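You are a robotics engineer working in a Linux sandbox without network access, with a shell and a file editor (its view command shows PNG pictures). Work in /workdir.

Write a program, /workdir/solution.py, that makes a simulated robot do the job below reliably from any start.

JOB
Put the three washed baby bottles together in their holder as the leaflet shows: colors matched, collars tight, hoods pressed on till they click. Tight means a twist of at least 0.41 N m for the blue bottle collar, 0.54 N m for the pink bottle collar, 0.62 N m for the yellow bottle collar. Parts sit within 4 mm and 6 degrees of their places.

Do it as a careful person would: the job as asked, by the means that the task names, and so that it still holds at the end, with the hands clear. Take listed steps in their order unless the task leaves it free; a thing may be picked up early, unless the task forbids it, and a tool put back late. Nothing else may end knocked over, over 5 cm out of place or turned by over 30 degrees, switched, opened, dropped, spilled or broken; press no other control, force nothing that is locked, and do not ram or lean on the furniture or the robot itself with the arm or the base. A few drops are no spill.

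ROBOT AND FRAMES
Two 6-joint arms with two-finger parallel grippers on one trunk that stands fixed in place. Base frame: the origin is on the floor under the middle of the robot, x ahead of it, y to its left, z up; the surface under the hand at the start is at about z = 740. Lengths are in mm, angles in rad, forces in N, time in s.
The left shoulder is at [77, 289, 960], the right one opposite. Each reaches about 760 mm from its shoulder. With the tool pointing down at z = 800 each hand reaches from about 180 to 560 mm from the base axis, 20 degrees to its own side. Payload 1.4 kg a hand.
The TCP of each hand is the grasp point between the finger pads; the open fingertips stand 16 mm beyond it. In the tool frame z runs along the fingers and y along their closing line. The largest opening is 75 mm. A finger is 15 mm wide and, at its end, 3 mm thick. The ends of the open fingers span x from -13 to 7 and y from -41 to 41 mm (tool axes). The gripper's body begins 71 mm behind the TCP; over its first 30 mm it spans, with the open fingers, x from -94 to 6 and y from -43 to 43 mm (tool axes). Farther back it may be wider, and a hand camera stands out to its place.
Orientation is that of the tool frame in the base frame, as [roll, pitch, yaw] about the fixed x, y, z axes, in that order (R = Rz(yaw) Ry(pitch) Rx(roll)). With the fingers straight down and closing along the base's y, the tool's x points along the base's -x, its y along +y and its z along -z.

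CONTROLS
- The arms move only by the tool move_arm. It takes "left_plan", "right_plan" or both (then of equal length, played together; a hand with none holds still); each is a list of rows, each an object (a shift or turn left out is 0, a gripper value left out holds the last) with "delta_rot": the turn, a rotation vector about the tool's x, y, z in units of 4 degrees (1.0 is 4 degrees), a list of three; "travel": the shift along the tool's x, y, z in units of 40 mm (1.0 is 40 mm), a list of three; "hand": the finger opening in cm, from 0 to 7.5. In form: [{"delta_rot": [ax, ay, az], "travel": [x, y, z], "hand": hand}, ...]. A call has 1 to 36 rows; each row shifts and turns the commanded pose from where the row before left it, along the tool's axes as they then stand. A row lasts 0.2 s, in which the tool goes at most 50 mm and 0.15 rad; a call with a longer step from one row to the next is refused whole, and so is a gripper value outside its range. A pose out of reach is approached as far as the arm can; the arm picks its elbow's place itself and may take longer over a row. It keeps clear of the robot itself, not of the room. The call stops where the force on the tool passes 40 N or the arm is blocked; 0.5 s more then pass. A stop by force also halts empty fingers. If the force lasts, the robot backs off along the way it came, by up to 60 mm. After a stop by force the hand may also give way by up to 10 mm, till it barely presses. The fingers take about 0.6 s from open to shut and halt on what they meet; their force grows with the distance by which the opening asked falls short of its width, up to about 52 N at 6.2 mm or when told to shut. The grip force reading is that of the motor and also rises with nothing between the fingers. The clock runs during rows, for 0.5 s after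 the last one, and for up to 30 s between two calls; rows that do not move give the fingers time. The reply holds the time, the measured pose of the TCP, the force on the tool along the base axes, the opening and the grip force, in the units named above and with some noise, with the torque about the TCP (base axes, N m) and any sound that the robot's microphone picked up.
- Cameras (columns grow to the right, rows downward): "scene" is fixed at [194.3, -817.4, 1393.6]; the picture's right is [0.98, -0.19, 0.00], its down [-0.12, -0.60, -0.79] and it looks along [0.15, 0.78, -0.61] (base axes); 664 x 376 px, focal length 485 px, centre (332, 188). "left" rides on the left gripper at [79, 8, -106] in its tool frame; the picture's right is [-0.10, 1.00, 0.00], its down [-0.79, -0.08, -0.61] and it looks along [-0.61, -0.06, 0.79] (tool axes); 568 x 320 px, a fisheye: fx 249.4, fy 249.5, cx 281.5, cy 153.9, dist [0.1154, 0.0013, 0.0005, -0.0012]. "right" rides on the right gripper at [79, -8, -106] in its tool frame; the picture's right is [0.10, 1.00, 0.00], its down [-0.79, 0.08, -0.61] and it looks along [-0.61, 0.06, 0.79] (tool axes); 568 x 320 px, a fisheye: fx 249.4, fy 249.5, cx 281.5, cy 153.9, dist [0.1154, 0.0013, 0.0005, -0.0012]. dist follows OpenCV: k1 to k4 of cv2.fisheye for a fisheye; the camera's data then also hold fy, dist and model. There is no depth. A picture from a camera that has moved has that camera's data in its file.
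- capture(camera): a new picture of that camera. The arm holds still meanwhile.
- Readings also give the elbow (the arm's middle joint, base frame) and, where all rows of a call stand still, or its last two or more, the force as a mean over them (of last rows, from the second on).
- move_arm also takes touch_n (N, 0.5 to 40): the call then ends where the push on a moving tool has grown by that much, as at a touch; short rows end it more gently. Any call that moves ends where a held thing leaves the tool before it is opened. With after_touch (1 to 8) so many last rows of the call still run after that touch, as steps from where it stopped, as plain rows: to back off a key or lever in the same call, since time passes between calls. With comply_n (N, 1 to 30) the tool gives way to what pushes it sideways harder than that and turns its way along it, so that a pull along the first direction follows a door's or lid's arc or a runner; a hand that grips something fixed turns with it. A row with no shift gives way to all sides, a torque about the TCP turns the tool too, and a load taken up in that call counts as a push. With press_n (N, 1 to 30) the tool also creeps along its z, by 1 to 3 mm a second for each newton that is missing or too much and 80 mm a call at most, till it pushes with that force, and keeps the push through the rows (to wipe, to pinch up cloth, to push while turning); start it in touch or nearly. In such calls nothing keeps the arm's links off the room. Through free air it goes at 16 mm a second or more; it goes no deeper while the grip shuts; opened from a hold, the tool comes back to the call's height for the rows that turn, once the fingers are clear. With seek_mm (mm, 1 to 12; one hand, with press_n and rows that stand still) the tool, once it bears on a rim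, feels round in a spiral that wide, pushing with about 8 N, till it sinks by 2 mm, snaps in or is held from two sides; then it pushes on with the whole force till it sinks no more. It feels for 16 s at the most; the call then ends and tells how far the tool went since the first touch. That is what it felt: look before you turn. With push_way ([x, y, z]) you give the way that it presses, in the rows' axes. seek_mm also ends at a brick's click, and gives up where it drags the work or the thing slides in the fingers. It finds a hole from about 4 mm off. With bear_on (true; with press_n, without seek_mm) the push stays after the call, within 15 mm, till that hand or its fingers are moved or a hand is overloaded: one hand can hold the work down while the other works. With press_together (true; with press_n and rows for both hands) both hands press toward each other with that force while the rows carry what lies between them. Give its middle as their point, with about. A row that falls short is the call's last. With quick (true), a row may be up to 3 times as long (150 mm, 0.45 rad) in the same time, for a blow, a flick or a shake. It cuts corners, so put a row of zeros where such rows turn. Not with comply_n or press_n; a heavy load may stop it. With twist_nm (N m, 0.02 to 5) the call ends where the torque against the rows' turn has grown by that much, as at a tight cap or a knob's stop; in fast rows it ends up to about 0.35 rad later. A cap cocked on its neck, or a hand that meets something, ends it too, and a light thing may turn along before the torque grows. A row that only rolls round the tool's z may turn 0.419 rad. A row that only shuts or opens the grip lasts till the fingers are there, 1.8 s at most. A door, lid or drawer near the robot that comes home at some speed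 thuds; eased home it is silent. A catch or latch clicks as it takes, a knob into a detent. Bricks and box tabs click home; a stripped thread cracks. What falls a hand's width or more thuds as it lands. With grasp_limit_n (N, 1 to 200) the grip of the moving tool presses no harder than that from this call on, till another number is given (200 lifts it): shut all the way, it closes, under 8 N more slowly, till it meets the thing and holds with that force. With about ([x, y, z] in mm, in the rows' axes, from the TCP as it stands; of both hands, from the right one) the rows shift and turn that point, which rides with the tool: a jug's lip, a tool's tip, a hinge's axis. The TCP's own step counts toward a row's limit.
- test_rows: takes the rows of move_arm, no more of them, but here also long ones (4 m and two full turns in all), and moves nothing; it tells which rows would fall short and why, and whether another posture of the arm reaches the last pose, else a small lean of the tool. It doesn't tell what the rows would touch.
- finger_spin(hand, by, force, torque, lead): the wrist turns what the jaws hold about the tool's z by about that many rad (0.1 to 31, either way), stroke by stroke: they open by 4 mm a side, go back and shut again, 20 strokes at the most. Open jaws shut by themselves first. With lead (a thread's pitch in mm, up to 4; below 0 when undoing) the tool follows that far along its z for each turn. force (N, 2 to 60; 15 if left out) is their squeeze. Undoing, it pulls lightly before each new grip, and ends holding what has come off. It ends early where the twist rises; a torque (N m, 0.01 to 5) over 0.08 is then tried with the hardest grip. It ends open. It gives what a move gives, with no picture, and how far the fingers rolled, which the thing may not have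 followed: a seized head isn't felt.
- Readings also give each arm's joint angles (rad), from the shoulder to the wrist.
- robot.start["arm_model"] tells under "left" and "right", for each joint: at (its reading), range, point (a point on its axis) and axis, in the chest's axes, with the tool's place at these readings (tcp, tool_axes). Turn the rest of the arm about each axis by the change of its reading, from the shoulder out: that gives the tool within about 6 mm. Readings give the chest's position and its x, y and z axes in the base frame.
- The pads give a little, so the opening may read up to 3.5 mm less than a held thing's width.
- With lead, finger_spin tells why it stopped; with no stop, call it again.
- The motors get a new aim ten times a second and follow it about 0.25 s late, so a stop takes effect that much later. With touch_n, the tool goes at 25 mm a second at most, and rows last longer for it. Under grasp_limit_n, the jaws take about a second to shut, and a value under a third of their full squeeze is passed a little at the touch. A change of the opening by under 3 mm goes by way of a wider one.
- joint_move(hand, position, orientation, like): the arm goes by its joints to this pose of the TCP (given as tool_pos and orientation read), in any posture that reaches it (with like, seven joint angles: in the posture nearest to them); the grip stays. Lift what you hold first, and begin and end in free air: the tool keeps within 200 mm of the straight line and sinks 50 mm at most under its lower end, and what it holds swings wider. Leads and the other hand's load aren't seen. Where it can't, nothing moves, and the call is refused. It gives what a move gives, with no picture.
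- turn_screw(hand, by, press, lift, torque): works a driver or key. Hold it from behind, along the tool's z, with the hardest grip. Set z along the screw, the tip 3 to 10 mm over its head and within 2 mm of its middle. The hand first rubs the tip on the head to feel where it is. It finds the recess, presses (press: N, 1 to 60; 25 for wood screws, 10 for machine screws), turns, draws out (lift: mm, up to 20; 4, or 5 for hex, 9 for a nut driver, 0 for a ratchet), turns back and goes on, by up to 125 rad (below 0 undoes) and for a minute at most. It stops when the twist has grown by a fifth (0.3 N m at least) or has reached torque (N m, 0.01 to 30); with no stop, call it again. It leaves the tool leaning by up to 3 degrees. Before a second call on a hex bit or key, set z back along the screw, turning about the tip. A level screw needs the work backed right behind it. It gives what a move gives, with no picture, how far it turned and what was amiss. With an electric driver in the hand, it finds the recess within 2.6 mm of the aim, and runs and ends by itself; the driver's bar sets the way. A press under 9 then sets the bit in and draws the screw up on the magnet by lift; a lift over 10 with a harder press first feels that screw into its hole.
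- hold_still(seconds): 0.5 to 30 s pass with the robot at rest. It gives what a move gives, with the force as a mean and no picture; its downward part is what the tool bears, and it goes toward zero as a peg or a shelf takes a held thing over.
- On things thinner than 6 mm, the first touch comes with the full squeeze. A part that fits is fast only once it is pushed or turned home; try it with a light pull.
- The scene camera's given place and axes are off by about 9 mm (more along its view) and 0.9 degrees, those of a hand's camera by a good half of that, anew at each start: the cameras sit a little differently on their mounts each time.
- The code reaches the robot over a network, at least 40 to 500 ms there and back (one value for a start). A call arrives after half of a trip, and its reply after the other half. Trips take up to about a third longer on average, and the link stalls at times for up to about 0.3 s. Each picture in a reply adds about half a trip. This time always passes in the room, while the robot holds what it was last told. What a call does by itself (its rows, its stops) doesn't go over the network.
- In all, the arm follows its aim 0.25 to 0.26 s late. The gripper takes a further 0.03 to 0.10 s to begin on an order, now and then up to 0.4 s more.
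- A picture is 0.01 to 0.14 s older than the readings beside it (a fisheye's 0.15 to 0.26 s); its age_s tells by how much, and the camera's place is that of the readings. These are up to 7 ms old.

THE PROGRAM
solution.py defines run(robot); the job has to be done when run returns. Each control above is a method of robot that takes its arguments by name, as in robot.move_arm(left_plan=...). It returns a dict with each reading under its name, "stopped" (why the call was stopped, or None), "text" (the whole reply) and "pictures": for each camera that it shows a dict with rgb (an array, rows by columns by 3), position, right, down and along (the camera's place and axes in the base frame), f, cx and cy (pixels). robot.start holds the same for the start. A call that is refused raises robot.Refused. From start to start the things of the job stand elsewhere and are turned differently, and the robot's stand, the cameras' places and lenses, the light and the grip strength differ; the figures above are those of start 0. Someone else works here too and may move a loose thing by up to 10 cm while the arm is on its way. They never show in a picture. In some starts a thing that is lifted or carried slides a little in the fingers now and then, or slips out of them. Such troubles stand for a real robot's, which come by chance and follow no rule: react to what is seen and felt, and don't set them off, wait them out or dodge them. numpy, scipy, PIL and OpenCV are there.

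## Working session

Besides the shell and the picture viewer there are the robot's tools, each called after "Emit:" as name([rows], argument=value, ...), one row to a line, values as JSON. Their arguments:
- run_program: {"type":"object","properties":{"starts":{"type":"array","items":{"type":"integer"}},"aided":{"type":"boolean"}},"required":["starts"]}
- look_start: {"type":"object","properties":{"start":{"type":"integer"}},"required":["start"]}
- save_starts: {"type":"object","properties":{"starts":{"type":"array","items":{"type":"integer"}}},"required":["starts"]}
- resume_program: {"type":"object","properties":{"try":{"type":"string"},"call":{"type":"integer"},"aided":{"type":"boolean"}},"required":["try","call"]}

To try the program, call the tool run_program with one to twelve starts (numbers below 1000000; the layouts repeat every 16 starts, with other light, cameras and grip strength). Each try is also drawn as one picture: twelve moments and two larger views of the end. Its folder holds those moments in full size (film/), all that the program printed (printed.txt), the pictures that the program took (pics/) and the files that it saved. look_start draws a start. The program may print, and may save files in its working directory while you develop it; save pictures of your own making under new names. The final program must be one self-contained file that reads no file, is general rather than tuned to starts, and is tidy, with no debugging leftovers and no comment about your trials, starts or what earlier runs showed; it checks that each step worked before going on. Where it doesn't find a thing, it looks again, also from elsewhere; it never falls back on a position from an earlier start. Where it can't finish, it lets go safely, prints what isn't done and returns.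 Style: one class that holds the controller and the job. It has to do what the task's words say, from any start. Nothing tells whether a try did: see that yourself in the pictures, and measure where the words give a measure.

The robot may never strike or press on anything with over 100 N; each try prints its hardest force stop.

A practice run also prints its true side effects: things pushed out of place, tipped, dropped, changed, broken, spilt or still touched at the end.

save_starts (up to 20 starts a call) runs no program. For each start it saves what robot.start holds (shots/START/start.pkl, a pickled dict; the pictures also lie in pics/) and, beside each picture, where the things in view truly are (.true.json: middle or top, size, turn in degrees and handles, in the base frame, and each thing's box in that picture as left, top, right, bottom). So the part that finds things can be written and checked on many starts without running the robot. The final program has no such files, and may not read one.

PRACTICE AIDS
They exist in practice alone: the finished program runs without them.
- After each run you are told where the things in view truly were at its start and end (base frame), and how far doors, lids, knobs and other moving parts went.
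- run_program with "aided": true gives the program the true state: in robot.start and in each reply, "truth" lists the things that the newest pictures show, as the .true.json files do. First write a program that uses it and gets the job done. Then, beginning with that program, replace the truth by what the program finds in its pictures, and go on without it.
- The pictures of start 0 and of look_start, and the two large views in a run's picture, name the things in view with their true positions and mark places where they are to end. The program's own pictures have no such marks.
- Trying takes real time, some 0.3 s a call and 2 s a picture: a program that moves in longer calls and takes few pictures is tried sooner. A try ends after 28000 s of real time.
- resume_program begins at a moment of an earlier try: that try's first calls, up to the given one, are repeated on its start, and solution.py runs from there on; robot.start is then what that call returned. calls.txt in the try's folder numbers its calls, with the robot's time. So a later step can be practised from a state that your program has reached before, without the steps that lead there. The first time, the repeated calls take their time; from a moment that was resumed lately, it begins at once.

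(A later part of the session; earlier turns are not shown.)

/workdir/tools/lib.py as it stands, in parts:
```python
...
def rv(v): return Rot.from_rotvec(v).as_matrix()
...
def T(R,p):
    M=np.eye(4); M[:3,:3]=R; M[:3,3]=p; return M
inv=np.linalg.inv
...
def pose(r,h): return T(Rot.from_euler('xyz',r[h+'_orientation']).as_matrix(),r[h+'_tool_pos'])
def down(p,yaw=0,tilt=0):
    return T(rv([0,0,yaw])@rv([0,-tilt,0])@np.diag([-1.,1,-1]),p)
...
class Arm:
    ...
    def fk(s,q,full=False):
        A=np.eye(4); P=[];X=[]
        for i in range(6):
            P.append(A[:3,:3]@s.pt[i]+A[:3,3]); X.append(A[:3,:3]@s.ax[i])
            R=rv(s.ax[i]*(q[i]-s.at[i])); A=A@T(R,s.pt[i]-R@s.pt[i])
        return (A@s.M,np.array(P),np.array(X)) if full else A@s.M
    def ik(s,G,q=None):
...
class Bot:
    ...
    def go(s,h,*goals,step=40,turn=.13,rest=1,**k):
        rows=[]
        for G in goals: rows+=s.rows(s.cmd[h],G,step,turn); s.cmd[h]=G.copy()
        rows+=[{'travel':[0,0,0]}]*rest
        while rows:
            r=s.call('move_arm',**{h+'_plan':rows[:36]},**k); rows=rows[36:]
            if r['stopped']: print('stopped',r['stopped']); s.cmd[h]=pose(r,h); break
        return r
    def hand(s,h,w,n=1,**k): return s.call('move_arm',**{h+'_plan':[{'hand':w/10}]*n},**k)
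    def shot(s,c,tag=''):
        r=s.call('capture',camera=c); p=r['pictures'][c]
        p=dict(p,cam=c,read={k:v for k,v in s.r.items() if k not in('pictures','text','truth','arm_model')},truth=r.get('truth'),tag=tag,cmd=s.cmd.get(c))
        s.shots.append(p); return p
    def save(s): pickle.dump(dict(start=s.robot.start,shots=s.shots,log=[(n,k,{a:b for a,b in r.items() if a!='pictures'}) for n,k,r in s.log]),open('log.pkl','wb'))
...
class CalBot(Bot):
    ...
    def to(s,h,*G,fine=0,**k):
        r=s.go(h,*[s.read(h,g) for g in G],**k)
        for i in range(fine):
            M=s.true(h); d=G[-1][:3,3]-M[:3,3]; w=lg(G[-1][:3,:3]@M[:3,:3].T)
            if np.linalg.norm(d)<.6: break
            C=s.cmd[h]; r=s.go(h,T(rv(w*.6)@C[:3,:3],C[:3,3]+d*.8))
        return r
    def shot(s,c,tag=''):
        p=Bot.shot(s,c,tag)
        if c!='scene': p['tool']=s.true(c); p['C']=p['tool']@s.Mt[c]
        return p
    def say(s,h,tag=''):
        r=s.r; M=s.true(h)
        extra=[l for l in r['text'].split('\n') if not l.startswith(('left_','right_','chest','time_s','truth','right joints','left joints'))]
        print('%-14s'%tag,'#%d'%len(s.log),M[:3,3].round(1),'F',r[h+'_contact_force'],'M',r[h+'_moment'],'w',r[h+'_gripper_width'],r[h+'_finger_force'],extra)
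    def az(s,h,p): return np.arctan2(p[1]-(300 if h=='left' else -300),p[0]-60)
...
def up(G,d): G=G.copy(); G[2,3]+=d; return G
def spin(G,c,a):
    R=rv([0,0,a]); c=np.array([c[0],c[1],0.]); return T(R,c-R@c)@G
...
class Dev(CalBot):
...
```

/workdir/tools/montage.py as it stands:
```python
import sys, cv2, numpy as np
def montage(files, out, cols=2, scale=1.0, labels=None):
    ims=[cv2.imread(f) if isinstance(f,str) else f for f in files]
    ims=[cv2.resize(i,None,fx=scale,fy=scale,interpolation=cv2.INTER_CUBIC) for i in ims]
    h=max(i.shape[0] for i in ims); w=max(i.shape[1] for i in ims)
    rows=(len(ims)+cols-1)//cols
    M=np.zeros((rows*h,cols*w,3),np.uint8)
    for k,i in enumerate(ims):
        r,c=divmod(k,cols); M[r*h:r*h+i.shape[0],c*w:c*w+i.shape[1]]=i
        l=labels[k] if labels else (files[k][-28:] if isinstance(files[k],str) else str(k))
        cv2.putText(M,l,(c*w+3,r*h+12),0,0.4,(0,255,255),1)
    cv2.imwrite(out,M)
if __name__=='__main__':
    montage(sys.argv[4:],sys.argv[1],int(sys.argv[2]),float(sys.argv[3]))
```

View /workdir/view/a.png

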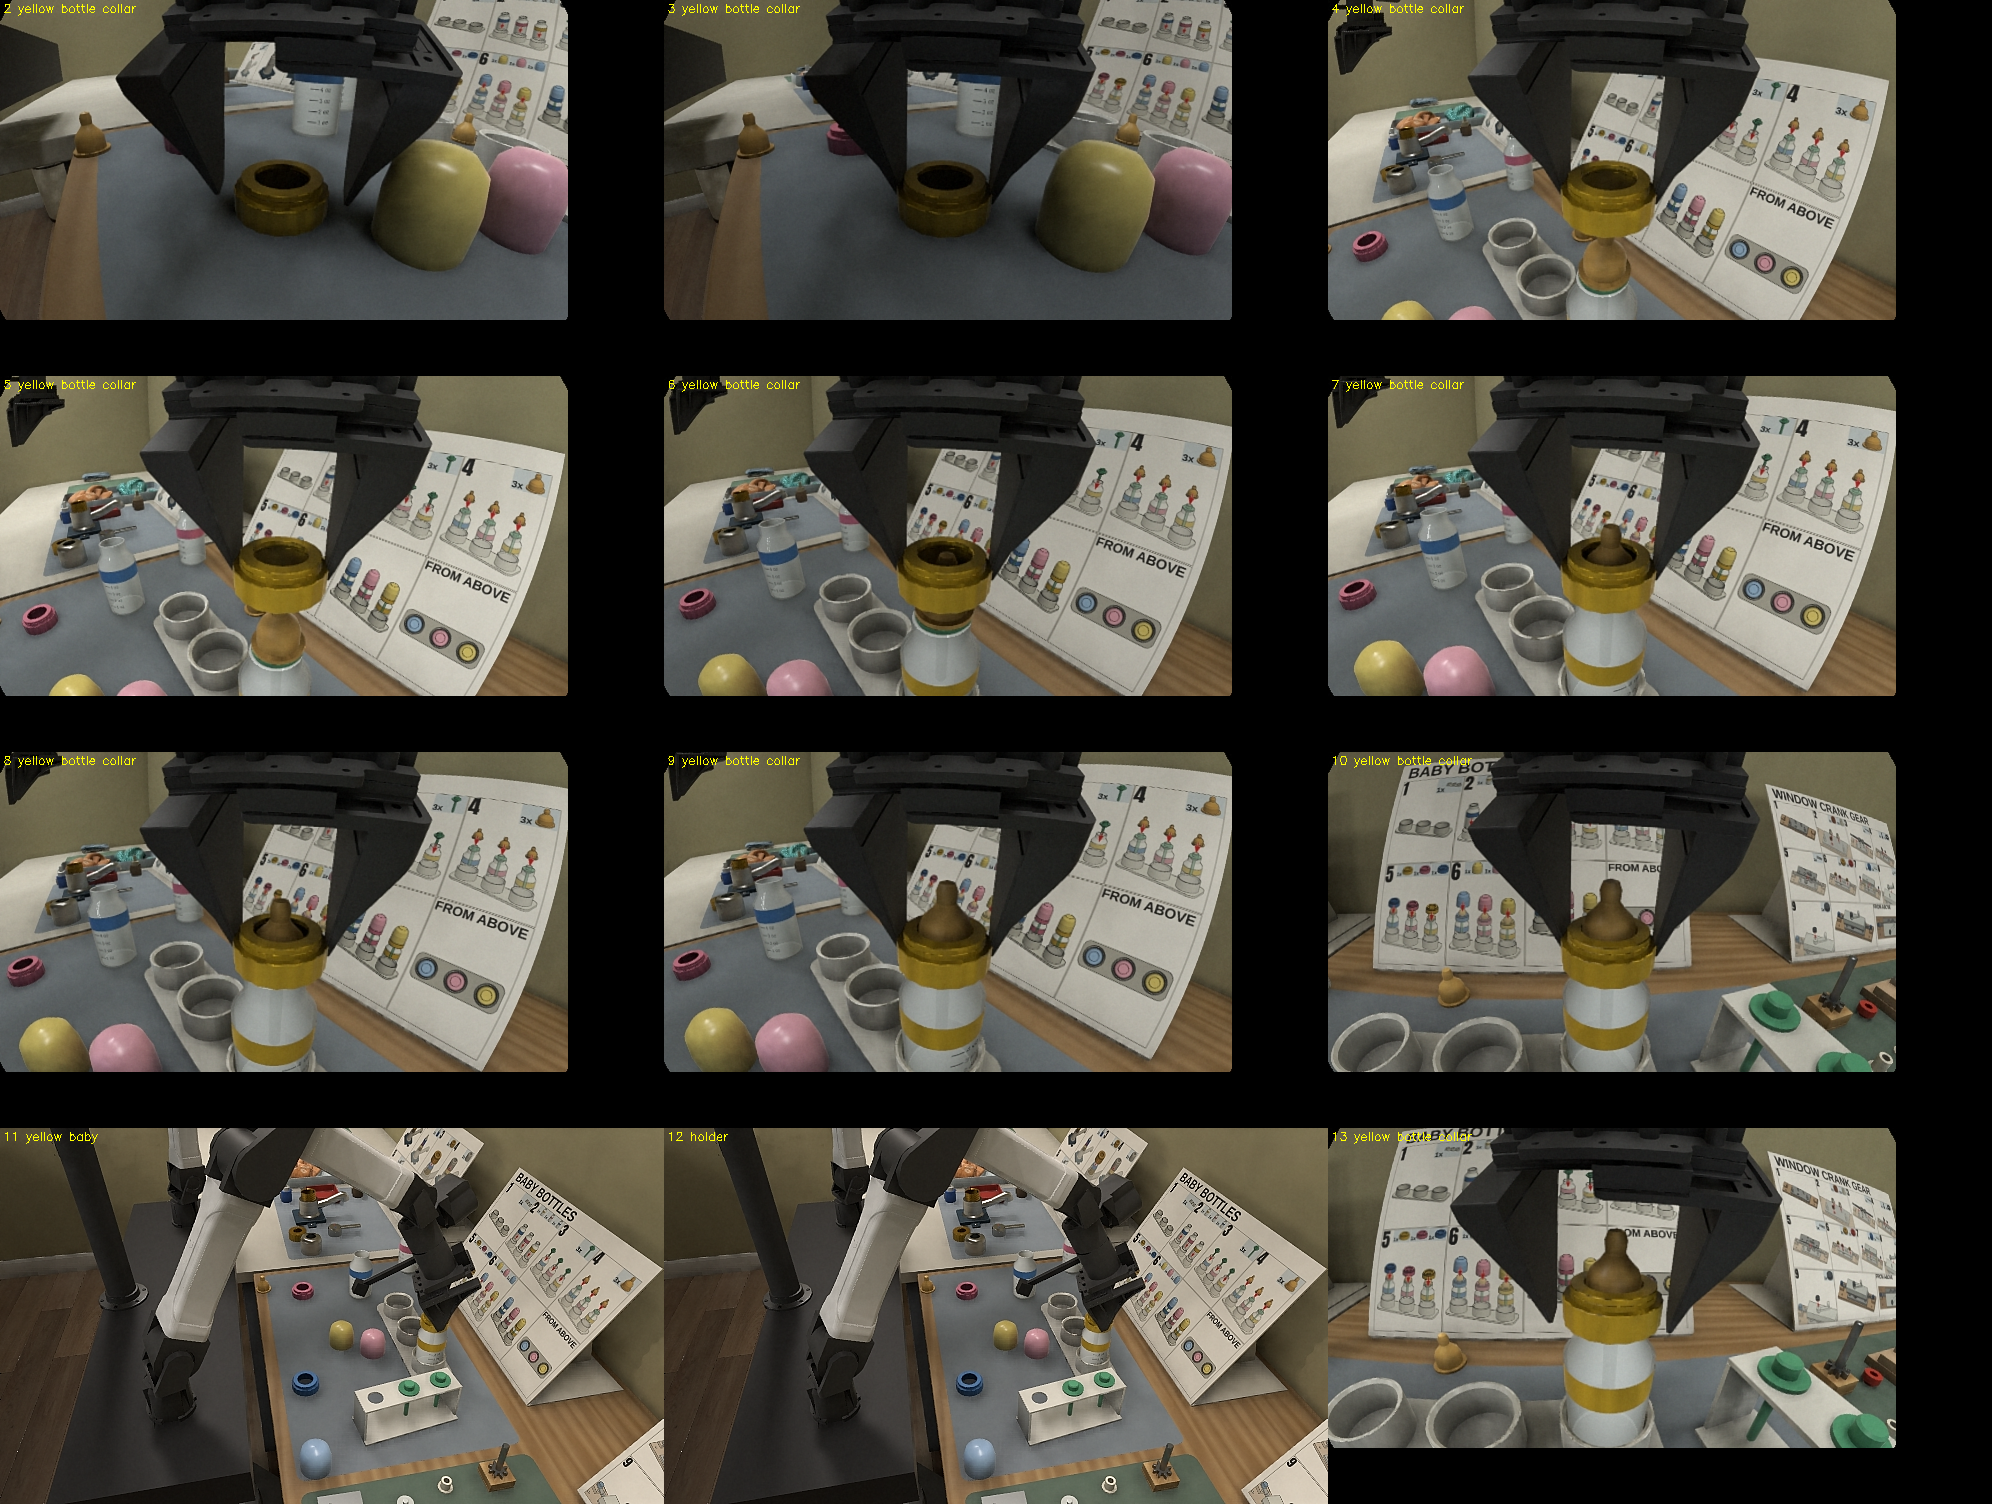

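```bash
cd /workdir; cat > tools/stiff.py <<'E'
import sys; sys.path.insert(0,'/workdir/tools')
from lib import *
st=pickle.load(open('shots/0/start.pkl','rb')); A=Arm(st,'right'); h='right'
X=[];Y=[]
for run in sys.argv[1:]:
    D=pickle.load(open(run+'/log.pkl','rb')); cmd=pose(D['start'],h); x=[];y=[]
    for n,k,r in D['log'][1:]:
        if n!='move_arm' or h+'_plan' not in k: continue
        for row in k[h+'_plan']:
            cmd=cmd@T(rv(np.radians(4*np.array(row.get('delta_rot',[0,0,0]),float))),40*np.array(row.get('travel',[0,0,0]),float))
        q=np.array(r[h+'_joint angles'])[J]; M,P,Ax=A.fk(q,True)
        qc=A.ik(cmd@inv(pose(r,h))@M,q)
        if qc is None: continue
        Jm=np.vstack([np.cross(Ax,M[:3,3]-P).T/1000,Ax.T]); t=-Jm.T@np.r_[r[h+'_contact_force'],r[h+'_moment']]
        x.append(qc-q); y.append(t)
    x=np.array(x); y=np.array(y); X.append(x-x.mean(0)); Y.append(y-y.mean(0)); print(run,np.degrees(x.mean(0)),y.mean(0))
X=np.vstack(X);Y=np.vstack(Y)
for j in range(6): k=X[:,j]@Y[:,j]/(X[:,j]@X[:,j]); print(j,'kp',round(k,1),'res',(Y[:,j]-k*X[:,j]).std().round(3),'sd',Y[:,j].std().round(3),'dq deg',np.degrees(np.percentile(X[:,j],[5,25,75,95])))
E
python tools/stiff.py runs/009_start0 runs/011_start0;  python tools/stiff.py runs/007_start0
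```

```text
runs/009_start0 [ 0.16  0.91  0.63 -0.43 -0.04  0.  ] [-0.    0.34  0.25  0.05 -0.   -0.01]
runs/011_start0 [ 0.2   1.89  0.34 -1.05  0.23  0.42] [ 0.01  0.43 -0.12 -0.29  0.03  0.  ]
0 kp 33.0 res 0.241 sd 0.267 dq deg [-0.32 -0.16  0.13  0.33]
1 kp 27.6 res 0.838 sd 0.884 dq deg [-1.16 -0.22  0.35  0.77]
2 kp 63.1 res 0.759 sd 1.124 dq deg [-1.11 -0.63  0.47  1.31]
3 kp -21.4 res 0.562 sd 0.624 dq deg [-1.04 -0.31  0.56  1.02]
4 kp 1.2 res 0.1 sd 0.101 dq deg [-0.77 -0.39  0.23  0.92]
5 kp 8.4 res 0.056 sd 0.072 dq deg [-0.47 -0.25  0.27  0.45]
runs/007_start0 [-0.18  0.71  0.43 -0.9   0.21 -0.  ] [-0.15  0.83  0.33 -0.1   0.08 -0.02]
0 kp 25.7 res 0.253 sd 0.26 dq deg [-0.14 -0.09  0.07  0.26]
1 kp 80.1 res 0.713 sd 1.135 dq deg [-0.98 -0.27  0.49  1.02]
2 kp 94.8 res 0.717 sd 1.017 dq deg [-0.86 -0.14  0.27  0.66]
3 kp -7.4 res 0.468 sd 0.48 dq deg [-1.5  -0.39  0.48  1.26]
4 kp -3.1 res 0.096 sd 0.098 dq deg [-0.4  -0.31  0.18  0.87]
5 kp 8.6 res 0.063 sd 0.097 dq deg [-0.87 -0.1   0.22  0.94]
```

```bash
cd /workdir; cat > solution.py <<'E'
import sys; sys.path.insert(0,'/workdir/tools')
from lib import *
def run(robot):
    b=Dev(robot,0); h='right'; N='yellow bottle collar'; t=.5
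    def state():
        p=b.shot(h); D={x['name']:x for x in p['truth']}; C=D[N]; B=D['yellow baby bottle']; H=D.get('bottle holder',{})
        print('      collar',C['centre'],C['foot_top_z'],C['yaw'],'bottle',B['centre'],B['yaw'],B['tilt'],'rel',(C['yaw']-B['yaw'])%360,'holder',H.get('centre'),H.get('yaw')); return C
    try:
        b.hand(h,64)
        for k in range(14):
            C=state(); c=np.array(C['centre'][:2])
            G=down([*c,C['foot_top_z'][0]+10],b.az(h,c)+.6,t); b.to(h,G,fine=2,turn=.14); b.hand(h,0)
            b.go(h,up(b.cmd[h],-22),step=8); b.say(h,'push')
            for j in range(3):
                b.go(h,spin(b.cmd[h],c,-.4),turn=.06); b.say(h,'turn')
            b.go(h,up(b.cmd[h],22),step=8); b.hand(h,64)
        state()
    finally: b.save()
E
```

```text
(no output)
```

Emit:
resume_program(try="011_start0", call=228, aided=true)

```text
start 0: the program ran to its end; ended at 512 s after 154 calls; force stops 0; side effects: none; picture: runs/012_start0/film.png
truly, at the start (base frame, mm): bottle holder middle [501.0, -95.0, 758.0], turned -89.0 degrees; blue baby bottle middle [439.0, 88.0, 792.0], turned -38.0 degrees; bottle vent middle [370.0, -307.0, 789.0], turned -80.0 degrees; bottle nipple middle [220.0, 149.0, 758.0], turned 20.0 degrees; pink baby bottle middle [583.0, 171.0, 792.0], turned -73.0 degrees; bottle vent middle [427.0, -298.0, 789.0], turned -80.0 degrees; bottle nipple middle [597.0, -29.0, 758.0], turned 174.0 degrees; yellow baby bottle middle [342.0, -176.0, 792.0], turned 7.0 degrees; bottle vent middle [484.0, -288.0, 789.0], turned -80.0 degrees; bottle nipple middle [363.0, -389.0, 758.0], turned 122.0 degrees; blue bottle collar middle [268.0, -185.0, 750.0], turned -93.0 degrees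; blue bottle hood middle [257.0, -358.0, 764.0], turned -27.0 degrees; pink bottle collar middle [308.0, 111.0, 750.0], turned -109.0 degrees; pink bottle hood middle [414.0, -114.0, 764.0], turned 4.0 degrees; yellow bottle collar middle [317.0, -15.0, 750.0], turned -86.0 degrees; yellow bottle hood middle [398.0, -20.0, 764.0], turned -25.0 degrees
truly, at the end (base frame, mm): bottle holder middle [507.0, -93.0, 758.0], turned -88.0 degrees; blue baby bottle middle [439.0, 88.0, 792.0], turned -38.0 degrees; bottle vent middle [510.0, -181.0, 826.0], turned -92.0 degrees; bottle nipple middle [220.0, 149.0, 758.0], turned 20.0 degrees; pink baby bottle middle [583.0, 171.0, 792.0], turned -73.0 degrees; bottle vent middle [422.0, -296.0, 789.0], turned -82.0 degrees; bottle nipple middle [597.0, -29.0, 758.0], turned 174.0 degrees; yellow baby bottle middle [509.0, -181.0, 798.0], turned -21.0 degrees; bottle vent middle [479.0, -288.0, 789.0], turned -83.0 degrees; bottle nipple middle [510.0, -181.0, 872.0], turned 124.0 degrees; blue bottle collar middle [268.0, -185.0, 750.0], turned -93.0 degrees; blue bottle hood middle [257.0, -358.0, 764.0], turned -27.0 degrees; pink bottle collar middle [308.0, 111.0, 750.0], turned -109.0 degrees; pink bottle hood middle [414.0, -114.0, 764.0], turned 4.0 degrees; yellow bottle collar middle [509.0, -181.0, 850.0], turned 67.0 degrees; yellow bottle hood middle [359.0, -77.0, 764.0], turned -25.0 degrees
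7, 0.25] w 48.6 51.8 []
turn           #107 [ 509.4 -180.8  847.6] F [-5.8, -2.7, 10.2] M [0.12, 0.33, 0.21] w 48.6 52.1 []
turn           #108 [ 511.2 -181.2  848.3] F [-6.8, -3.3, 8.3] M [0.2, 0.23, 0.2] w 48.6 52.2 []
      collar [507.0, -182.0, 850.0] [840.0, 860.0] -22.0 bottle [507.0, -182.0, 798.0] -111.0 0 rel 89.0 holder [506.0, -93.0, 758.0] -88.0
push           #116 [ 506.7 -181.9  847.8] F [-2.5, -0.4, 9.1] M [-0.18, 0.41, 0.04] w 48.6 51.9 []
turn           #117 [ 508.  -181.6  847. ] F [1.6, -0.8, 10.4] M [0.02, 0.39, 0.19] w 48.6 52.3 []
turn           #118 [ 508.  -179.7  847. ] F [-6.1, -2.6, 8.8] M [0.1, 0.42, 0.2] w 48.6 52.1 []
turn           #119 [ 510.6 -179.8  848. ] F [-6.9, -2.1, 7.7] M [0.17, 0.27, 0.14] w 48.6 51.5 []
      collar [508.0, -182.0, 850.0] [840.0, 860.0] -90.0 bottle [508.0, -182.0, 798.0] -178.0 0 rel 88.0 holder [506.0, -93.0, 758.0] -88.0
push           #127 [ 508.  -181.4  847.6] F [1.3, 0.1, 9.7] M [-0.2, 0.56, 0.07] w 48.6 51.9 []
turn           #128 [ 509.7 -180.9  846.9] F [0.1, -1.0, 11.5] M [0.06, 0.45, 0.19] w 48.6 52.0 []
turn           #129 [ 509.7 -180.7  847.2] F [-5.6, -2.1, 8.7] M [0.1, 0.39, 0.19] w 48.6 51.9 []
turn           #130 [ 511.4 -179.6  847.8] F [-10.7, -3.7, 8.3] M [0.22, 0.22, 0.21] w 48.6 52.0 []
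      collar [508.0, -181.0, 850.0] [840.0, 860.0] -157.0 bottle [508.0, -181.0, 798.0] 115.0 0 rel 88.0 holder [507.0, -93.0, 758.0] -88.0
push           #138 [ 509.7 -180.1  848.6] F [3.4, 0.2, 10.0] M [-0.21, 0.58, 0.04] w 48.6 51.5 []
turn           #139 [ 511.  -180.3  848.4] F [-0.7, -0.9, 9.8] M [0.05, 0.42, 0.25] w 48.6 51.7 []
turn           #140 [ 511.2 -179.3  848.5] F [-4.8, -2.3, 9.8] M [0.13, 0.37, 0.27] w 48.6 51.7 []
turn           #141 [ 512.7 -179.   849.3] F [-7.2, -3.0, 8.1] M [0.29, 0.17, 0.31] w 48.6 51.6 []
      collar [509.0, -181.0, 850.0] [840.0, 860.0] 135.0 bottle [509.0, -181.0, 798.0] 46.0 0 rel 89.0 holder [507.0, -93.0, 758.0] -88.0
push           #149 [ 509.9 -179.9  848.9] F [1.4, -1.1, 10.7] M [-0.18, 0.55, 0.04] w 48.6 51.8 []
turn           #150 [ 511.3 -179.8  848.4] F [-4.8, -2.4, 10.8] M [-0.02, 0.43, 0.25] w 48.6 51.5 []
turn           #151 [ 511.2 -179.4  848.6] F [-6.0, -2.4, 8.0] M [0.1, 0.38, 0.22] w 48.6 51.7 []
turn           #152 [ 513.2 -179.2  849.7] F [-1.2, -0.3, 9.6] M [0.17, 0.35, 0.26] w 48.6 51.6 []
      collar [509.0, -181.0, 850.0] [840.0, 860.0] 67.0 bottle [509.0, -181.0, 798.0] -21.0 0 rel 88.0 holder [507.0, -93.0, 758.0] -88.0
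```

```bash
cd /workdir; cat runs/012_start0/printed.txt | cut -c1-170
```

```text
      collar [504.0, -183.0, 854.0] [844.0, 864.0] -68.0 bottle [504.0, -183.0, 798.0] -172.0 0 rel 104.0 holder [502.0, -94.0, 758.0] -89.0
push           #7 [ 504.3 -182.1  852.1] F [2.1, -1.2, 11.7] M [-0.15, 0.57, 0.07] w 48.6 52.1 []
turn           #8 [ 506.4 -183.2  851.6] F [-0.4, -2.0, 11.3] M [-0.06, 0.38, 0.09] w 48.6 52.3 []
turn           #9 [ 506.8 -182.7  851.1] F [-7.7, -1.8, 8.8] M [0.01, 0.43, 0.13] w 48.6 52.4 []
turn           #10 [ 508.1 -181.7  852. ] F [-7.3, -3.0, 7.5] M [0.16, 0.2, 0.15] w 48.6 51.8 []
      collar [504.0, -183.0, 853.0] [843.0, 863.0] -136.0 bottle [504.0, -183.0, 798.0] -175.0 0 rel 39.0 holder [503.0, -94.0, 758.0] -89.0
push           #18 [ 505.6 -182.4  851.3] F [0.8, -0.6, 11.6] M [-0.19, 0.54, 0.01] w 48.6 51.8 []
turn           #19 [ 507.3 -182.4  850.3] F [-0.1, -0.6, 10.4] M [-0.05, 0.39, 0.08] w 48.6 52.4 []
turn           #20 [ 507.2 -181.6  850.2] F [-6.8, -1.9, 8.2] M [0.18, 0.24, 0.13] w 48.6 52.0 []
turn           #21 [ 508.4 -181.7  850.9] F [-9.5, -3.8, 6.4] M [0.21, 0.05, 0.17] w 48.6 52.3 []
      collar [504.0, -182.0, 853.0] [843.0, 863.0] 156.0 bottle [504.0, -182.0, 798.0] -179.0 0 rel 335.0 holder [503.0, -94.0, 758.0] -89.0
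push           #29 [ 504.6 -181.3  850.6] F [3.0, -0.4, 9.8] M [-0.14, 0.53, 0.04] w 48.6 51.6 []
turn           #30 [ 506.1 -181.5  849.9] F [0.3, -2.0, 10.6] M [0.11, 0.51, 0.11] w 48.6 51.8 []
turn           #31 [ 506.3 -180.1  849.5] F [-4.3, -1.4, 9.2] M [0.17, 0.34, 0.1] w 48.6 51.3 []
turn           #32 [ 508.2 -180.3  850.5] F [-6.9, -2.3, 7.3] M [0.2, 0.2, 0.15] w 48.6 51.8 []
      collar [505.0, -182.0, 852.0] [842.0, 862.0] 89.0 bottle [505.0, -182.0, 798.0] -179.0 0 rel 268.0 holder [503.0, -94.0, 758.0] -89.0
push           #40 [ 505.8 -180.8  849.7] F [1.8, -0.6, 10.7] M [-0.18, 0.55, 0.02] w 48.6 51.4 []
turn           #41 [ 507.3 -181.2  848.4] F [-2.3, 0.0, 9.7] M [-0.04, 0.43, 0.11] w 48.6 51.9 []
turn           #42 [ 507.9 -180.8  848.4] F [-3.4, -1.4, 9.2] M [0.18, 0.41, 0.11] w 48.6 52.3 []
turn           #43 [ 509.  -180.8  849.2] F [-8.6, -3.2, 7.4] M [0.25, 0.16, 0.14] w 48.6 51.9 []
      collar [505.0, -182.0, 851.0] [841.0, 861.0] 22.0 bottle [505.0, -182.0, 798.0] -180.0 0 rel 202.0 holder [504.0, -94.0, 758.0] -88.0
push           #51 [ 505.  -181.9  847.9] F [0.4, -0.7, 10.1] M [-0.14, 0.45, 0.04] w 48.6 51.6 []
turn           #52 [ 507.2 -181.3  846.9] F [0.4, -1.4, 9.4] M [0.04, 0.47, 0.07] w 48.6 52.0 []
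turn           #53 [ 507.4 -180.4  846.8] F [-6.4, -2.4, 9.4] M [0.13, 0.3, 0.09] w 48.6 51.7 []
turn           #54 [ 509.1 -180.4  847.5] F [-6.7, -1.4, 8.2] M [0.17, 0.28, 0.13] w 48.6 51.8 []
      collar [506.0, -182.0, 850.0] [840.0, 860.0] -47.0 bottle [506.0, -182.0, 798.0] 178.0 0 rel 135.0 holder [504.0, -94.0, 758.0] -88.0
push           #62 [ 508.5 -181.4  848.5] F [1.9, 0.0, 10.4] M [-0.19, 0.37, -0.01] w 48.6 52.2 []
turn           #63 [ 509.7 -182.3  847.9] F [-2.8, -1.5, 11.2] M [-0.04, 0.34, 0.12] w 48.6 51.5 []
turn           #64 [ 509.7 -182.2  847.9] F [-6.0, -1.5, 9.1] M [0.12, 0.26, 0.17] w 48.6 51.2 []
turn           #65 [ 510.  -181.8  849.1] F [-7.2, -2.1, 7.1] M [0.16, 0.14, 0.2] w 48.6 51.7 []
      collar [506.0, -182.0, 850.0] [840.0, 860.0] -114.0 bottle [506.0, -182.0, 798.0] 152.0 0 rel 94.0 holder [504.0, -94.0, 758.0] -88.0
push           #73 [ 506.2 -181.9  848.4] F [0.3, -0.6, 10.2] M [-0.15, 0.46, 0.04] w 48.6 51.8 []
turn           #74 [ 507.8 -180.8  847.8] F [-2.6, -2.5, 10.3] M [0.01, 0.4, 0.22] w 48.6 51.9 []
turn           #75 [ 508.9 -181.   848.1] F [-4.8, -2.0, 8.6] M [0.11, 0.36, 0.17] w 48.6 51.3 []
turn           #76 [ 510.5 -181.   848.8] F [-7.5, -3.1, 7.0] M [0.18, 0.19, 0.21] w 48.6 51.6 []
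      collar [506.0, -182.0, 850.0] [840.0, 860.0] 178.0 bottle [506.0, -182.0, 798.0] 88.0 0 rel 90.0 holder [505.0, -94.0, 758.0] -88.0
push           #84 [ 507.6 -181.   849. ] F [1.7, -0.1, 10.2] M [-0.13, 0.43, 0.03] w 48.6 51.7 []
turn           #85 [ 508.6 -180.9  848.6] F [0.4, -2.0, 11.0] M [0.04, 0.45, 0.24] w 48.6 51.5 []
turn           #86 [ 509.3 -179.7  848.8] F [-2.3, -0.5, 9.9] M [0.09, 0.39, 0.24] w 48.6 51.4 []
turn           #87 [ 511.5 -180.8  849.8] F [-4.7, -0.8, 9.8] M [0.13, 0.19, 0.23] w 48.6 51.7 []
      collar [506.0, -182.0, 850.0] [840.0, 860.0] 112.0 bottle [506.0, -182.0, 798.0] 22.0 0 rel 90.0 holder [505.0, -94.0, 758.0] -88.0
push           #95 [ 507.2 -181.6  848.2] F [-0.4, -0.1, 10.3] M [-0.18, 0.5, 0.05] w 48.6 51.2 []
turn           #96 [ 508.5 -181.3  847.6] F [0.0, -2.1, 10.7] M [-0.01, 0.45, 0.26] w 48.6 51.6 []
turn           #97 [ 508.8 -180.6  847.8] F [-4.9, -2.0, 9.3] M [0.13, 0.4, 0.23] w 48.6 51.9 []
turn           #98 [ 510.5 -181.4  848.8] F [-6.9, -2.6, 8.1] M [0.13, 0.2, 0.16] w 48.6 51.9 []
      collar [507.0, -182.0, 850.0] [840.0, 860.0] 44.0 bottle [507.0, -182.0, 798.0] -45.0 0 rel 89.0 holder [505.0, -94.0, 758.0] -88.0
push           #105 [ 507.6 -181.2  847.9] F [1.2, 0.1, 9.6] M [-0.19, 0.51, 0.03] w 48.6 51.8 []
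turn           #106 [ 509.5 -181.1  847.3] F [-0.9, -1.6, 11.4] M [0.03, 0.37, 0.25] w 48.6 51.8 []
turn           #107 [ 509.4 -180.8  847.6] F [-5.8, -2.7, 10.2] M [0.12, 0.33, 0.21] w 48.6 52.1 []
turn           #108 [ 511.2 -181.2  848.3] F [-6.8, -3.3, 8.3] M [0.2, 0.23, 0.2] w 48.6 52.2 []
      collar [507.0, -182.0, 850.0] [840.0, 860.0] -22.0 bottle [507.0, -182.0, 798.0] -111.0 0 rel 89.0 holder [506.0, -93.0, 758.0] -88.0
push           #116 [ 506.7 -181.9  847.8] F [-2.5, -0.4, 9.1] M [-0.18, 0.41, 0.04] w 48.6 51.9 []
turn           #117 [ 508.  -181.6  847. ] F [1.6, -0.8, 10.4] M [0.02, 0.39, 0.19] w 48.6 52.3 []
turn           #118 [ 508.  -179.7  847. ] F [-6.1, -2.6, 8.8] M [0.1, 0.42, 0.2] w 48.6 52.1 []
turn           #119 [ 510.6 -179.8  848. ] F [-6.9, -2.1, 7.7] M [0.17, 0.27, 0.14] w 48.6 51.5 []
      collar [508.0, -182.0, 850.0] [840.0, 860.0] -90.0 bottle [508.0, -182.0, 798.0] -178.0 0 rel 88.0 holder [506.0, -93.0, 758.0] -88.0
push           #127 [ 508.  -181.4  847.6] F [1.3, 0.1, 9.7] M [-0.2, 0.56, 0.07] w 48.6 51.9 []
turn           #128 [ 509.7 -180.9  846.9] F [0.1, -1.0, 11.5] M [0.06, 0.45, 0.19] w 48.6 52.0 []
turn           #129 [ 509.7 -180.7  847.2] F [-5.6, -2.1, 8.7] M [0.1, 0.39, 0.19] w 48.6 51.9 []
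turn           #130 [ 511.4 -179.6  847.8] F [-10.7, -3.7, 8.3] M [0.22, 0.22, 0.21] w 48.6 52.0 []
      collar [508.0, -181.0, 850.0] [840.0, 860.0] -157.0 bottle [508.0, -181.0, 798.0] 115.0 0 rel 88.0 holder [507.0, -93.0, 758.0] -88.0
push           #138 [ 509.7 -180.1  848.6] F [3.4, 0.2, 10.0] M [-0.21, 0.58, 0.04] w 48.6 51.5 []
turn           #139 [ 511.  -180.3  848.4] F [-0.7, -0.9, 9.8] M [0.05, 0.42, 0.25] w 48.6 51.7 []
turn           #140 [ 511.2 -179.3  848.5] F [-4.8, -2.3, 9.8] M [0.13, 0.37, 0.27] w 48.6 51.7 []
turn           #141 [ 512.7 -179.   849.3] F [-7.2, -3.0, 8.1] M [0.29, 0.17, 0.31] w 48.6 51.6 []
      collar [509.0, -181.0, 850.0] [840.0, 860.0] 135.0 bottle [509.0, -181.0, 798.0] 46.0 0 rel 89.0 holder [507.0, -93.0, 758.0] -88.0
push           #149 [ 509.9 -179.9  848.9] F [1.4, -1.1, 10.7] M [-0.18, 0.55, 0.04] w 48.6 51.8 []
turn           #150 [ 511.3 -179.8  848.4] F [-4.8, -2.4, 10.8] M [-0.02, 0.43, 0.25] w 48.6 51.5 []
turn           #151 [ 511.2 -179.4  848.6] F [-6.0, -2.4, 8.0] M [0.1, 0.38, 0.22] w 48.6 51.7 []
turn           #152 [ 513.2 -179.2  849.7] F [-1.2, -0.3, 9.6] M [0.17, 0.35, 0.26] w 48.6 51.6 []
      collar [509.0, -181.0, 850.0] [840.0, 860.0] 67.0 bottle [509.0, -181.0, 798.0] -21.0 0 rel 88.0 holder [507.0, -93.0, 758.0] -88.0
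```

```bash
cd /workdir
cat >> tools/lib.py <<'E'
def state(b,cam,col='yellow'):
    p=b.shot(cam); D={x['name']:x for x in p['truth']}; C=D.get(col+' bottle collar'); B=D.get(col+' baby bottle'); H=D.get('bottle holder',{})
    if C is None or B is None: print('      not seen'); return C
    print('      collar',C['centre'],C['foot_top_z'],C['yaw'],'bottle',B['centre'],B['yaw'],B['tilt'],'rel',(C['yaw']-B['yaw'])%360,'holder',H.get('centre'),H.get('yaw')); return C
E
cat > solution.py <<'E'
import sys; sys.path.insert(0,'/workdir/tools')
from lib import *
def run(robot):
    b=Dev(robot,0); h='right'; t=.5
    try:
        for dz in (40,55,70,80):
            C=state(b,h); c=np.array(C['centre'][:2])
            G=down([*c,C['foot_top_z'][0]+12],b.az(h,c)+.4,t); b.to(h,G,fine=2,turn=.14); b.hand(h,0); K=b.cmd[h].copy()
            b.go(h,up(b.cmd[h],-dz),step=8); b.say(h,'push')
            for j in range(3):
                b.go(h,spin(b.cmd[h],c,-.25),turn=.05); b.say(h,'turn')
            b.go(h,spin(K,c,-.7),step=8); b.say(h,'unload'); b.hand(h,64)
        state(b,h)
    finally: b.save()
E
tail -1 runs/012_start0/calls.txt
```

```text
382 511.9 s capture
```

Emit:
resume_program(try="012_start0", call=382, aided=true)

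```text
start 0: the program ran to its end; ended at 584 s after 45 calls; force stops 0; side effects: none; picture: runs/013_start0/film.png
truly, at the start (base frame, mm): bottle holder middle [501.0, -95.0, 758.0], turned -89.0 degrees; blue baby bottle middle [439.0, 88.0, 792.0], turned -38.0 degrees; bottle vent middle [370.0, -307.0, 789.0], turned -80.0 degrees; bottle nipple middle [220.0, 149.0, 758.0], turned 20.0 degrees; pink baby bottle middle [583.0, 171.0, 792.0], turned -73.0 degrees; bottle vent middle [427.0, -298.0, 789.0], turned -80.0 degrees; bottle nipple middle [597.0, -29.0, 758.0], turned 174.0 degrees; yellow baby bottle middle [342.0, -176.0, 792.0], turned 7.0 degrees; bottle vent middle [484.0, -288.0, 789.0], turned -80.0 degrees; bottle nipple middle [363.0, -389.0, 758.0], turned 122.0 degrees; blue bottle collar middle [268.0, -185.0, 750.0], turned -93.0 degrees; blue bottle hood middle [257.0, -358.0, 764.0], turned -27.0 degrees; pink bottle collar middle [308.0, 111.0, 750.0], turned -109.0 degrees; pink bottle hood middle [414.0, -114.0, 764.0], turned 4.0 degrees; yellow bottle collar middle [317.0, -15.0, 750.0], turned -86.0 degrees; yellow bottle hood middle [398.0, -20.0, 764.0], turned -25.0 degrees
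truly, at the end (base frame, mm): bottle holder middle [504.0, -100.0, 758.0], turned -113.0 degrees; blue baby bottle middle [439.0, 88.0, 792.0], turned -38.0 degrees; bottle nipple middle [220.0, 149.0, 758.0], turned 20.0 degrees; pink baby bottle middle [583.0, 171.0, 792.0], turned -73.0 degrees; bottle vent middle [422.0, -296.0, 789.0], turned -82.0 degrees; bottle nipple middle [600.0, -40.0, 758.0], turned -165.0 degrees; yellow baby bottle middle [470.0, -181.0, 798.0], turned -165.0 degrees; bottle vent middle [479.0, -288.0, 789.0], turned -83.0 degrees; bottle nipple middle [469.0, -182.0, 872.0], turned -22.0 degrees; blue bottle collar middle [268.0, -185.0, 750.0], turned -93.0 degrees; blue bottle hood middle [257.0, -358.0, 764.0], turned -27.0 degrees; pink bottle collar middle [308.0, 111.0, 750.0], turned -109.0 degrees; pink bottle hood middle [414.0, -114.0, 764.0], turned 4.0 degrees; yellow bottle collar middle [470.0, -181.0, 850.0], turned -82.0 degrees; yellow bottle hood middle [359.0, -77.0, 764.0], turned -25.0 degrees; vent drying stand middle [422.0, -295.0, 777.0], turned 8.0 degrees
[-0.7, -1.2, 12.5] M [-0.1, 0.41, -0.03] w 49.0 51.7 []
turn           #8 [ 511.  -180.9  845.5] F [-3.7, -2.2, 12.2] M [0.07, 0.44, 0.29] w 49.0 52.1 []
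turn           #9 [ 513.6 -180.   846.2] F [-5.5, -1.5, 13.4] M [0.07, 0.43, 0.2] w 49.0 51.9 []
turn           #10 [ 515.9 -180.9  846.9] F [-8.0, -2.2, 10.0] M [0.09, 0.32, 0.21] w 49.0 52.2 []
unload         #11 [ 517.3 -181.8  857.3] F [-1.1, 0.8, -1.8] M [0.11, -0.18, -0.05] w 49.0 51.8 []
      collar [511.0, -181.0, 850.0] [840.0, 860.0] 28.0 bottle [511.0, -181.0, 798.0] -60.0 0 rel 88.0 holder [508.0, -93.0, 758.0] -88.0
push           #18 [ 513.6 -178.7  846.9] F [-6.9, -3.7, 24.9] M [-0.13, 0.6, 0.06] w 49.0 51.9 []
turn           #19 [ 517.4 -179.4  846.9] F [-9.5, -4.0, 23.3] M [-0.03, 0.59, 0.36] w 49.0 52.0 []
turn           #20 [ 547.4 -177.4  845.1] F [-5.7, -3.1, 10.6] M [0.11, 0.12, -0.02] w 48.6 50.7 []
turn           #21 [ 557.9 -179.7  850.7] F [-5.8, -1.1, 14.8] M [-0.23, 0.09, 0.05] w 48.6 50.0 []
unload         #22 [ 535.8 -182.6  853.9] F [0.9, 0.8, -2.5] M [0.03, -0.4, -0.15] w 48.3 50.0 []
      collar [489.0, -183.0, 850.0] [840.0, 860.0] -7.0 bottle [489.0, -183.0, 799.0] -94.0 0 rel 87.0 holder [488.0, -95.0, 758.0] -89.0
push           #29 [ 492.4 -180.8  844.7] F [-9.3, -4.6, 27.6] M [-0.23, 0.64, 0.02] w 48.3 51.2 []
turn           #30 [ 496.9 -179.9  844.9] F [-11.3, -5.7, 26.2] M [-0.05, 0.6, 0.44] w 48.3 51.4 []
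turn           #31 [ 505.1 -177.9  845.9] F [-13.1, -4.0, 25.7] M [-0.02, 0.67, 0.44] w 48.3 51.6 []
turn           #32 [ 509.7 -177.5  846.1] F [-13.3, -2.4, 22.1] M [-0.14, 0.54, 0.25] w 48.3 51.2 []
unload         #33 [ 499.  -181.9  853.5] F [-0.6, 0.3, -3.3] M [0.06, -0.3, -0.06] w 48.3 51.0 []
      collar [478.0, -182.0, 850.0] [840.0, 860.0] -44.0 bottle [478.0, -182.0, 798.0] -129.0 0 rel 85.0 holder [495.0, -96.0, 758.0] -101.0
push           #40 [ 482.2 -181.1  839. ] F [-13.7, -5.9, 31.8] M [-0.2, 0.49, 0.03] w 49.0 51.9 []
turn           #41 [ 521.3 -173.3  839.7] F [-5.0, -4.3, 15.5] M [0.15, 0.54, 0.49] w 49.0 52.1 []
turn           #42 [ 533.5 -177.3  838.8] F [-2.9, -1.4, 13.1] M [0.2, 0.08, 0.0] w 49.0 52.0 []
turn           #43 [ 537.6 -179.7  838. ] F [0.5, -1.2, 7.8] M [-0.11, 0.33, 0.07] w 49.0 51.2 []
unload         #44 [ 491.9 -183.4  849.7] F [1.0, 0.9, -0.1] M [0.23, -0.33, -0.16] w 48.6 50.9 []
      collar [470.0, -181.0, 850.0] [840.0, 860.0] -82.0 bottle [470.0, -181.0, 798.0] -165.0 0 rel 83.0 holder [504.0, -100.0, 758.0] -113.0
```

```bash
cd /workdir; cat runs/013_start0/printed.txt | cut -c1-250
```

```text
      collar [509.0, -181.0, 850.0] [840.0, 860.0] 67.0 bottle [509.0, -181.0, 798.0] -21.0 0 rel 88.0 holder [507.0, -93.0, 758.0] -88.0
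push           #7 [ 511.2 -180.4  845.8] F [-0.7, -1.2, 12.5] M [-0.1, 0.41, -0.03] w 49.0 51.7 []
turn           #8 [ 511.  -180.9  845.5] F [-3.7, -2.2, 12.2] M [0.07, 0.44, 0.29] w 49.0 52.1 []
turn           #9 [ 513.6 -180.   846.2] F [-5.5, -1.5, 13.4] M [0.07, 0.43, 0.2] w 49.0 51.9 []
turn           #10 [ 515.9 -180.9  846.9] F [-8.0, -2.2, 10.0] M [0.09, 0.32, 0.21] w 49.0 52.2 []
unload         #11 [ 517.3 -181.8  857.3] F [-1.1, 0.8, -1.8] M [0.11, -0.18, -0.05] w 49.0 51.8 []
      collar [511.0, -181.0, 850.0] [840.0, 860.0] 28.0 bottle [511.0, -181.0, 798.0] -60.0 0 rel 88.0 holder [508.0, -93.0, 758.0] -88.0
push           #18 [ 513.6 -178.7  846.9] F [-6.9, -3.7, 24.9] M [-0.13, 0.6, 0.06] w 49.0 51.9 []
turn           #19 [ 517.4 -179.4  846.9] F [-9.5, -4.0, 23.3] M [-0.03, 0.59, 0.36] w 49.0 52.0 []
turn           #20 [ 547.4 -177.4  845.1] F [-5.7, -3.1, 10.6] M [0.11, 0.12, -0.02] w 48.6 50.7 []
turn           #21 [ 557.9 -179.7  850.7] F [-5.8, -1.1, 14.8] M [-0.23, 0.09, 0.05] w 48.6 50.0 []
unload         #22 [ 535.8 -182.6  853.9] F [0.9, 0.8, -2.5] M [0.03, -0.4, -0.15] w 48.3 50.0 []
      collar [489.0, -183.0, 850.0] [840.0, 860.0] -7.0 bottle [489.0, -183.0, 799.0] -94.0 0 rel 87.0 holder [488.0, -95.0, 758.0] -89.0
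push           #29 [ 492.4 -180.8  844.7] F [-9.3, -4.6, 27.6] M [-0.23, 0.64, 0.02] w 48.3 51.2 []
turn           #30 [ 496.9 -179.9  844.9] F [-11.3, -5.7, 26.2] M [-0.05, 0.6, 0.44] w 48.3 51.4 []
turn           #31 [ 505.1 -177.9  845.9] F [-13.1, -4.0, 25.7] M [-0.02, 0.67, 0.44] w 48.3 51.6 []
turn           #32 [ 509.7 -177.5  846.1] F [-13.3, -2.4, 22.1] M [-0.14, 0.54, 0.25] w 48.3 51.2 []
unload         #33 [ 499.  -181.9  853.5] F [-0.6, 0.3, -3.3] M [0.06, -0.3, -0.06] w 48.3 51.0 []
      collar [478.0, -182.0, 850.0] [840.0, 860.0] -44.0 bottle [478.0, -182.0, 798.0] -129.0 0 rel 85.0 holder [495.0, -96.0, 758.0] -101.0
push           #40 [ 482.2 -181.1  839. ] F [-13.7, -5.9, 31.8] M [-0.2, 0.49, 0.03] w 49.0 51.9 []
turn           #41 [ 521.3 -173.3  839.7] F [-5.0, -4.3, 15.5] M [0.15, 0.54, 0.49] w 49.0 52.1 []
turn           #42 [ 533.5 -177.3  838.8] F [-2.9, -1.4, 13.1] M [0.2, 0.08, 0.0] w 49.0 52.0 []
turn           #43 [ 537.6 -179.7  838. ] F [0.5, -1.2, 7.8] M [-0.11, 0.33, 0.07] w 49.0 51.2 []
unload         #44 [ 491.9 -183.4  849.7] F [1.0, 0.9, -0.1] M [0.23, -0.33, -0.16] w 48.6 50.9 []
      collar [470.0, -181.0, 850.0] [840.0, 860.0] -82.0 bottle [470.0, -181.0, 798.0] -165.0 0 rel 83.0 holder [504.0, -100.0, 758.0] -113.0
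```

```bash
cd /workdir
python - <<'E'
import sys; sys.path.insert(0,'tools')
from lib import *
from montage import montage
D=pickle.load(open('runs/007_start0/log.pkl','rb')); S=D['shots'][:3]
print([(p['cam'],p['tag']) for p in S])
D4=pickle.load(open('runs/004_start0/log.pkl','rb')); H=[p for p in D4['shots'] if p['tag']=='hand' and p['cam']=='right']
print([p['read']['right_gripper_width'] for p in H])
g=lambda im:np.uint8(255*(im[...,::-1]/255.)**.55)
montage([np.ascontiguousarray(g(p['rgb'])[::-1,::-1]) for p in S+[D4['start']['pictures']['right'],H[1],H[-1]]],'view/a.png',2,1.7,['%d'%i for i in range(6)])
E
```

```text
[('left', 'grip'), ('left', 'grip'), ('left', 'grip')]
[59.8, 44.9, 29.9, 15.0, 0.0]
```

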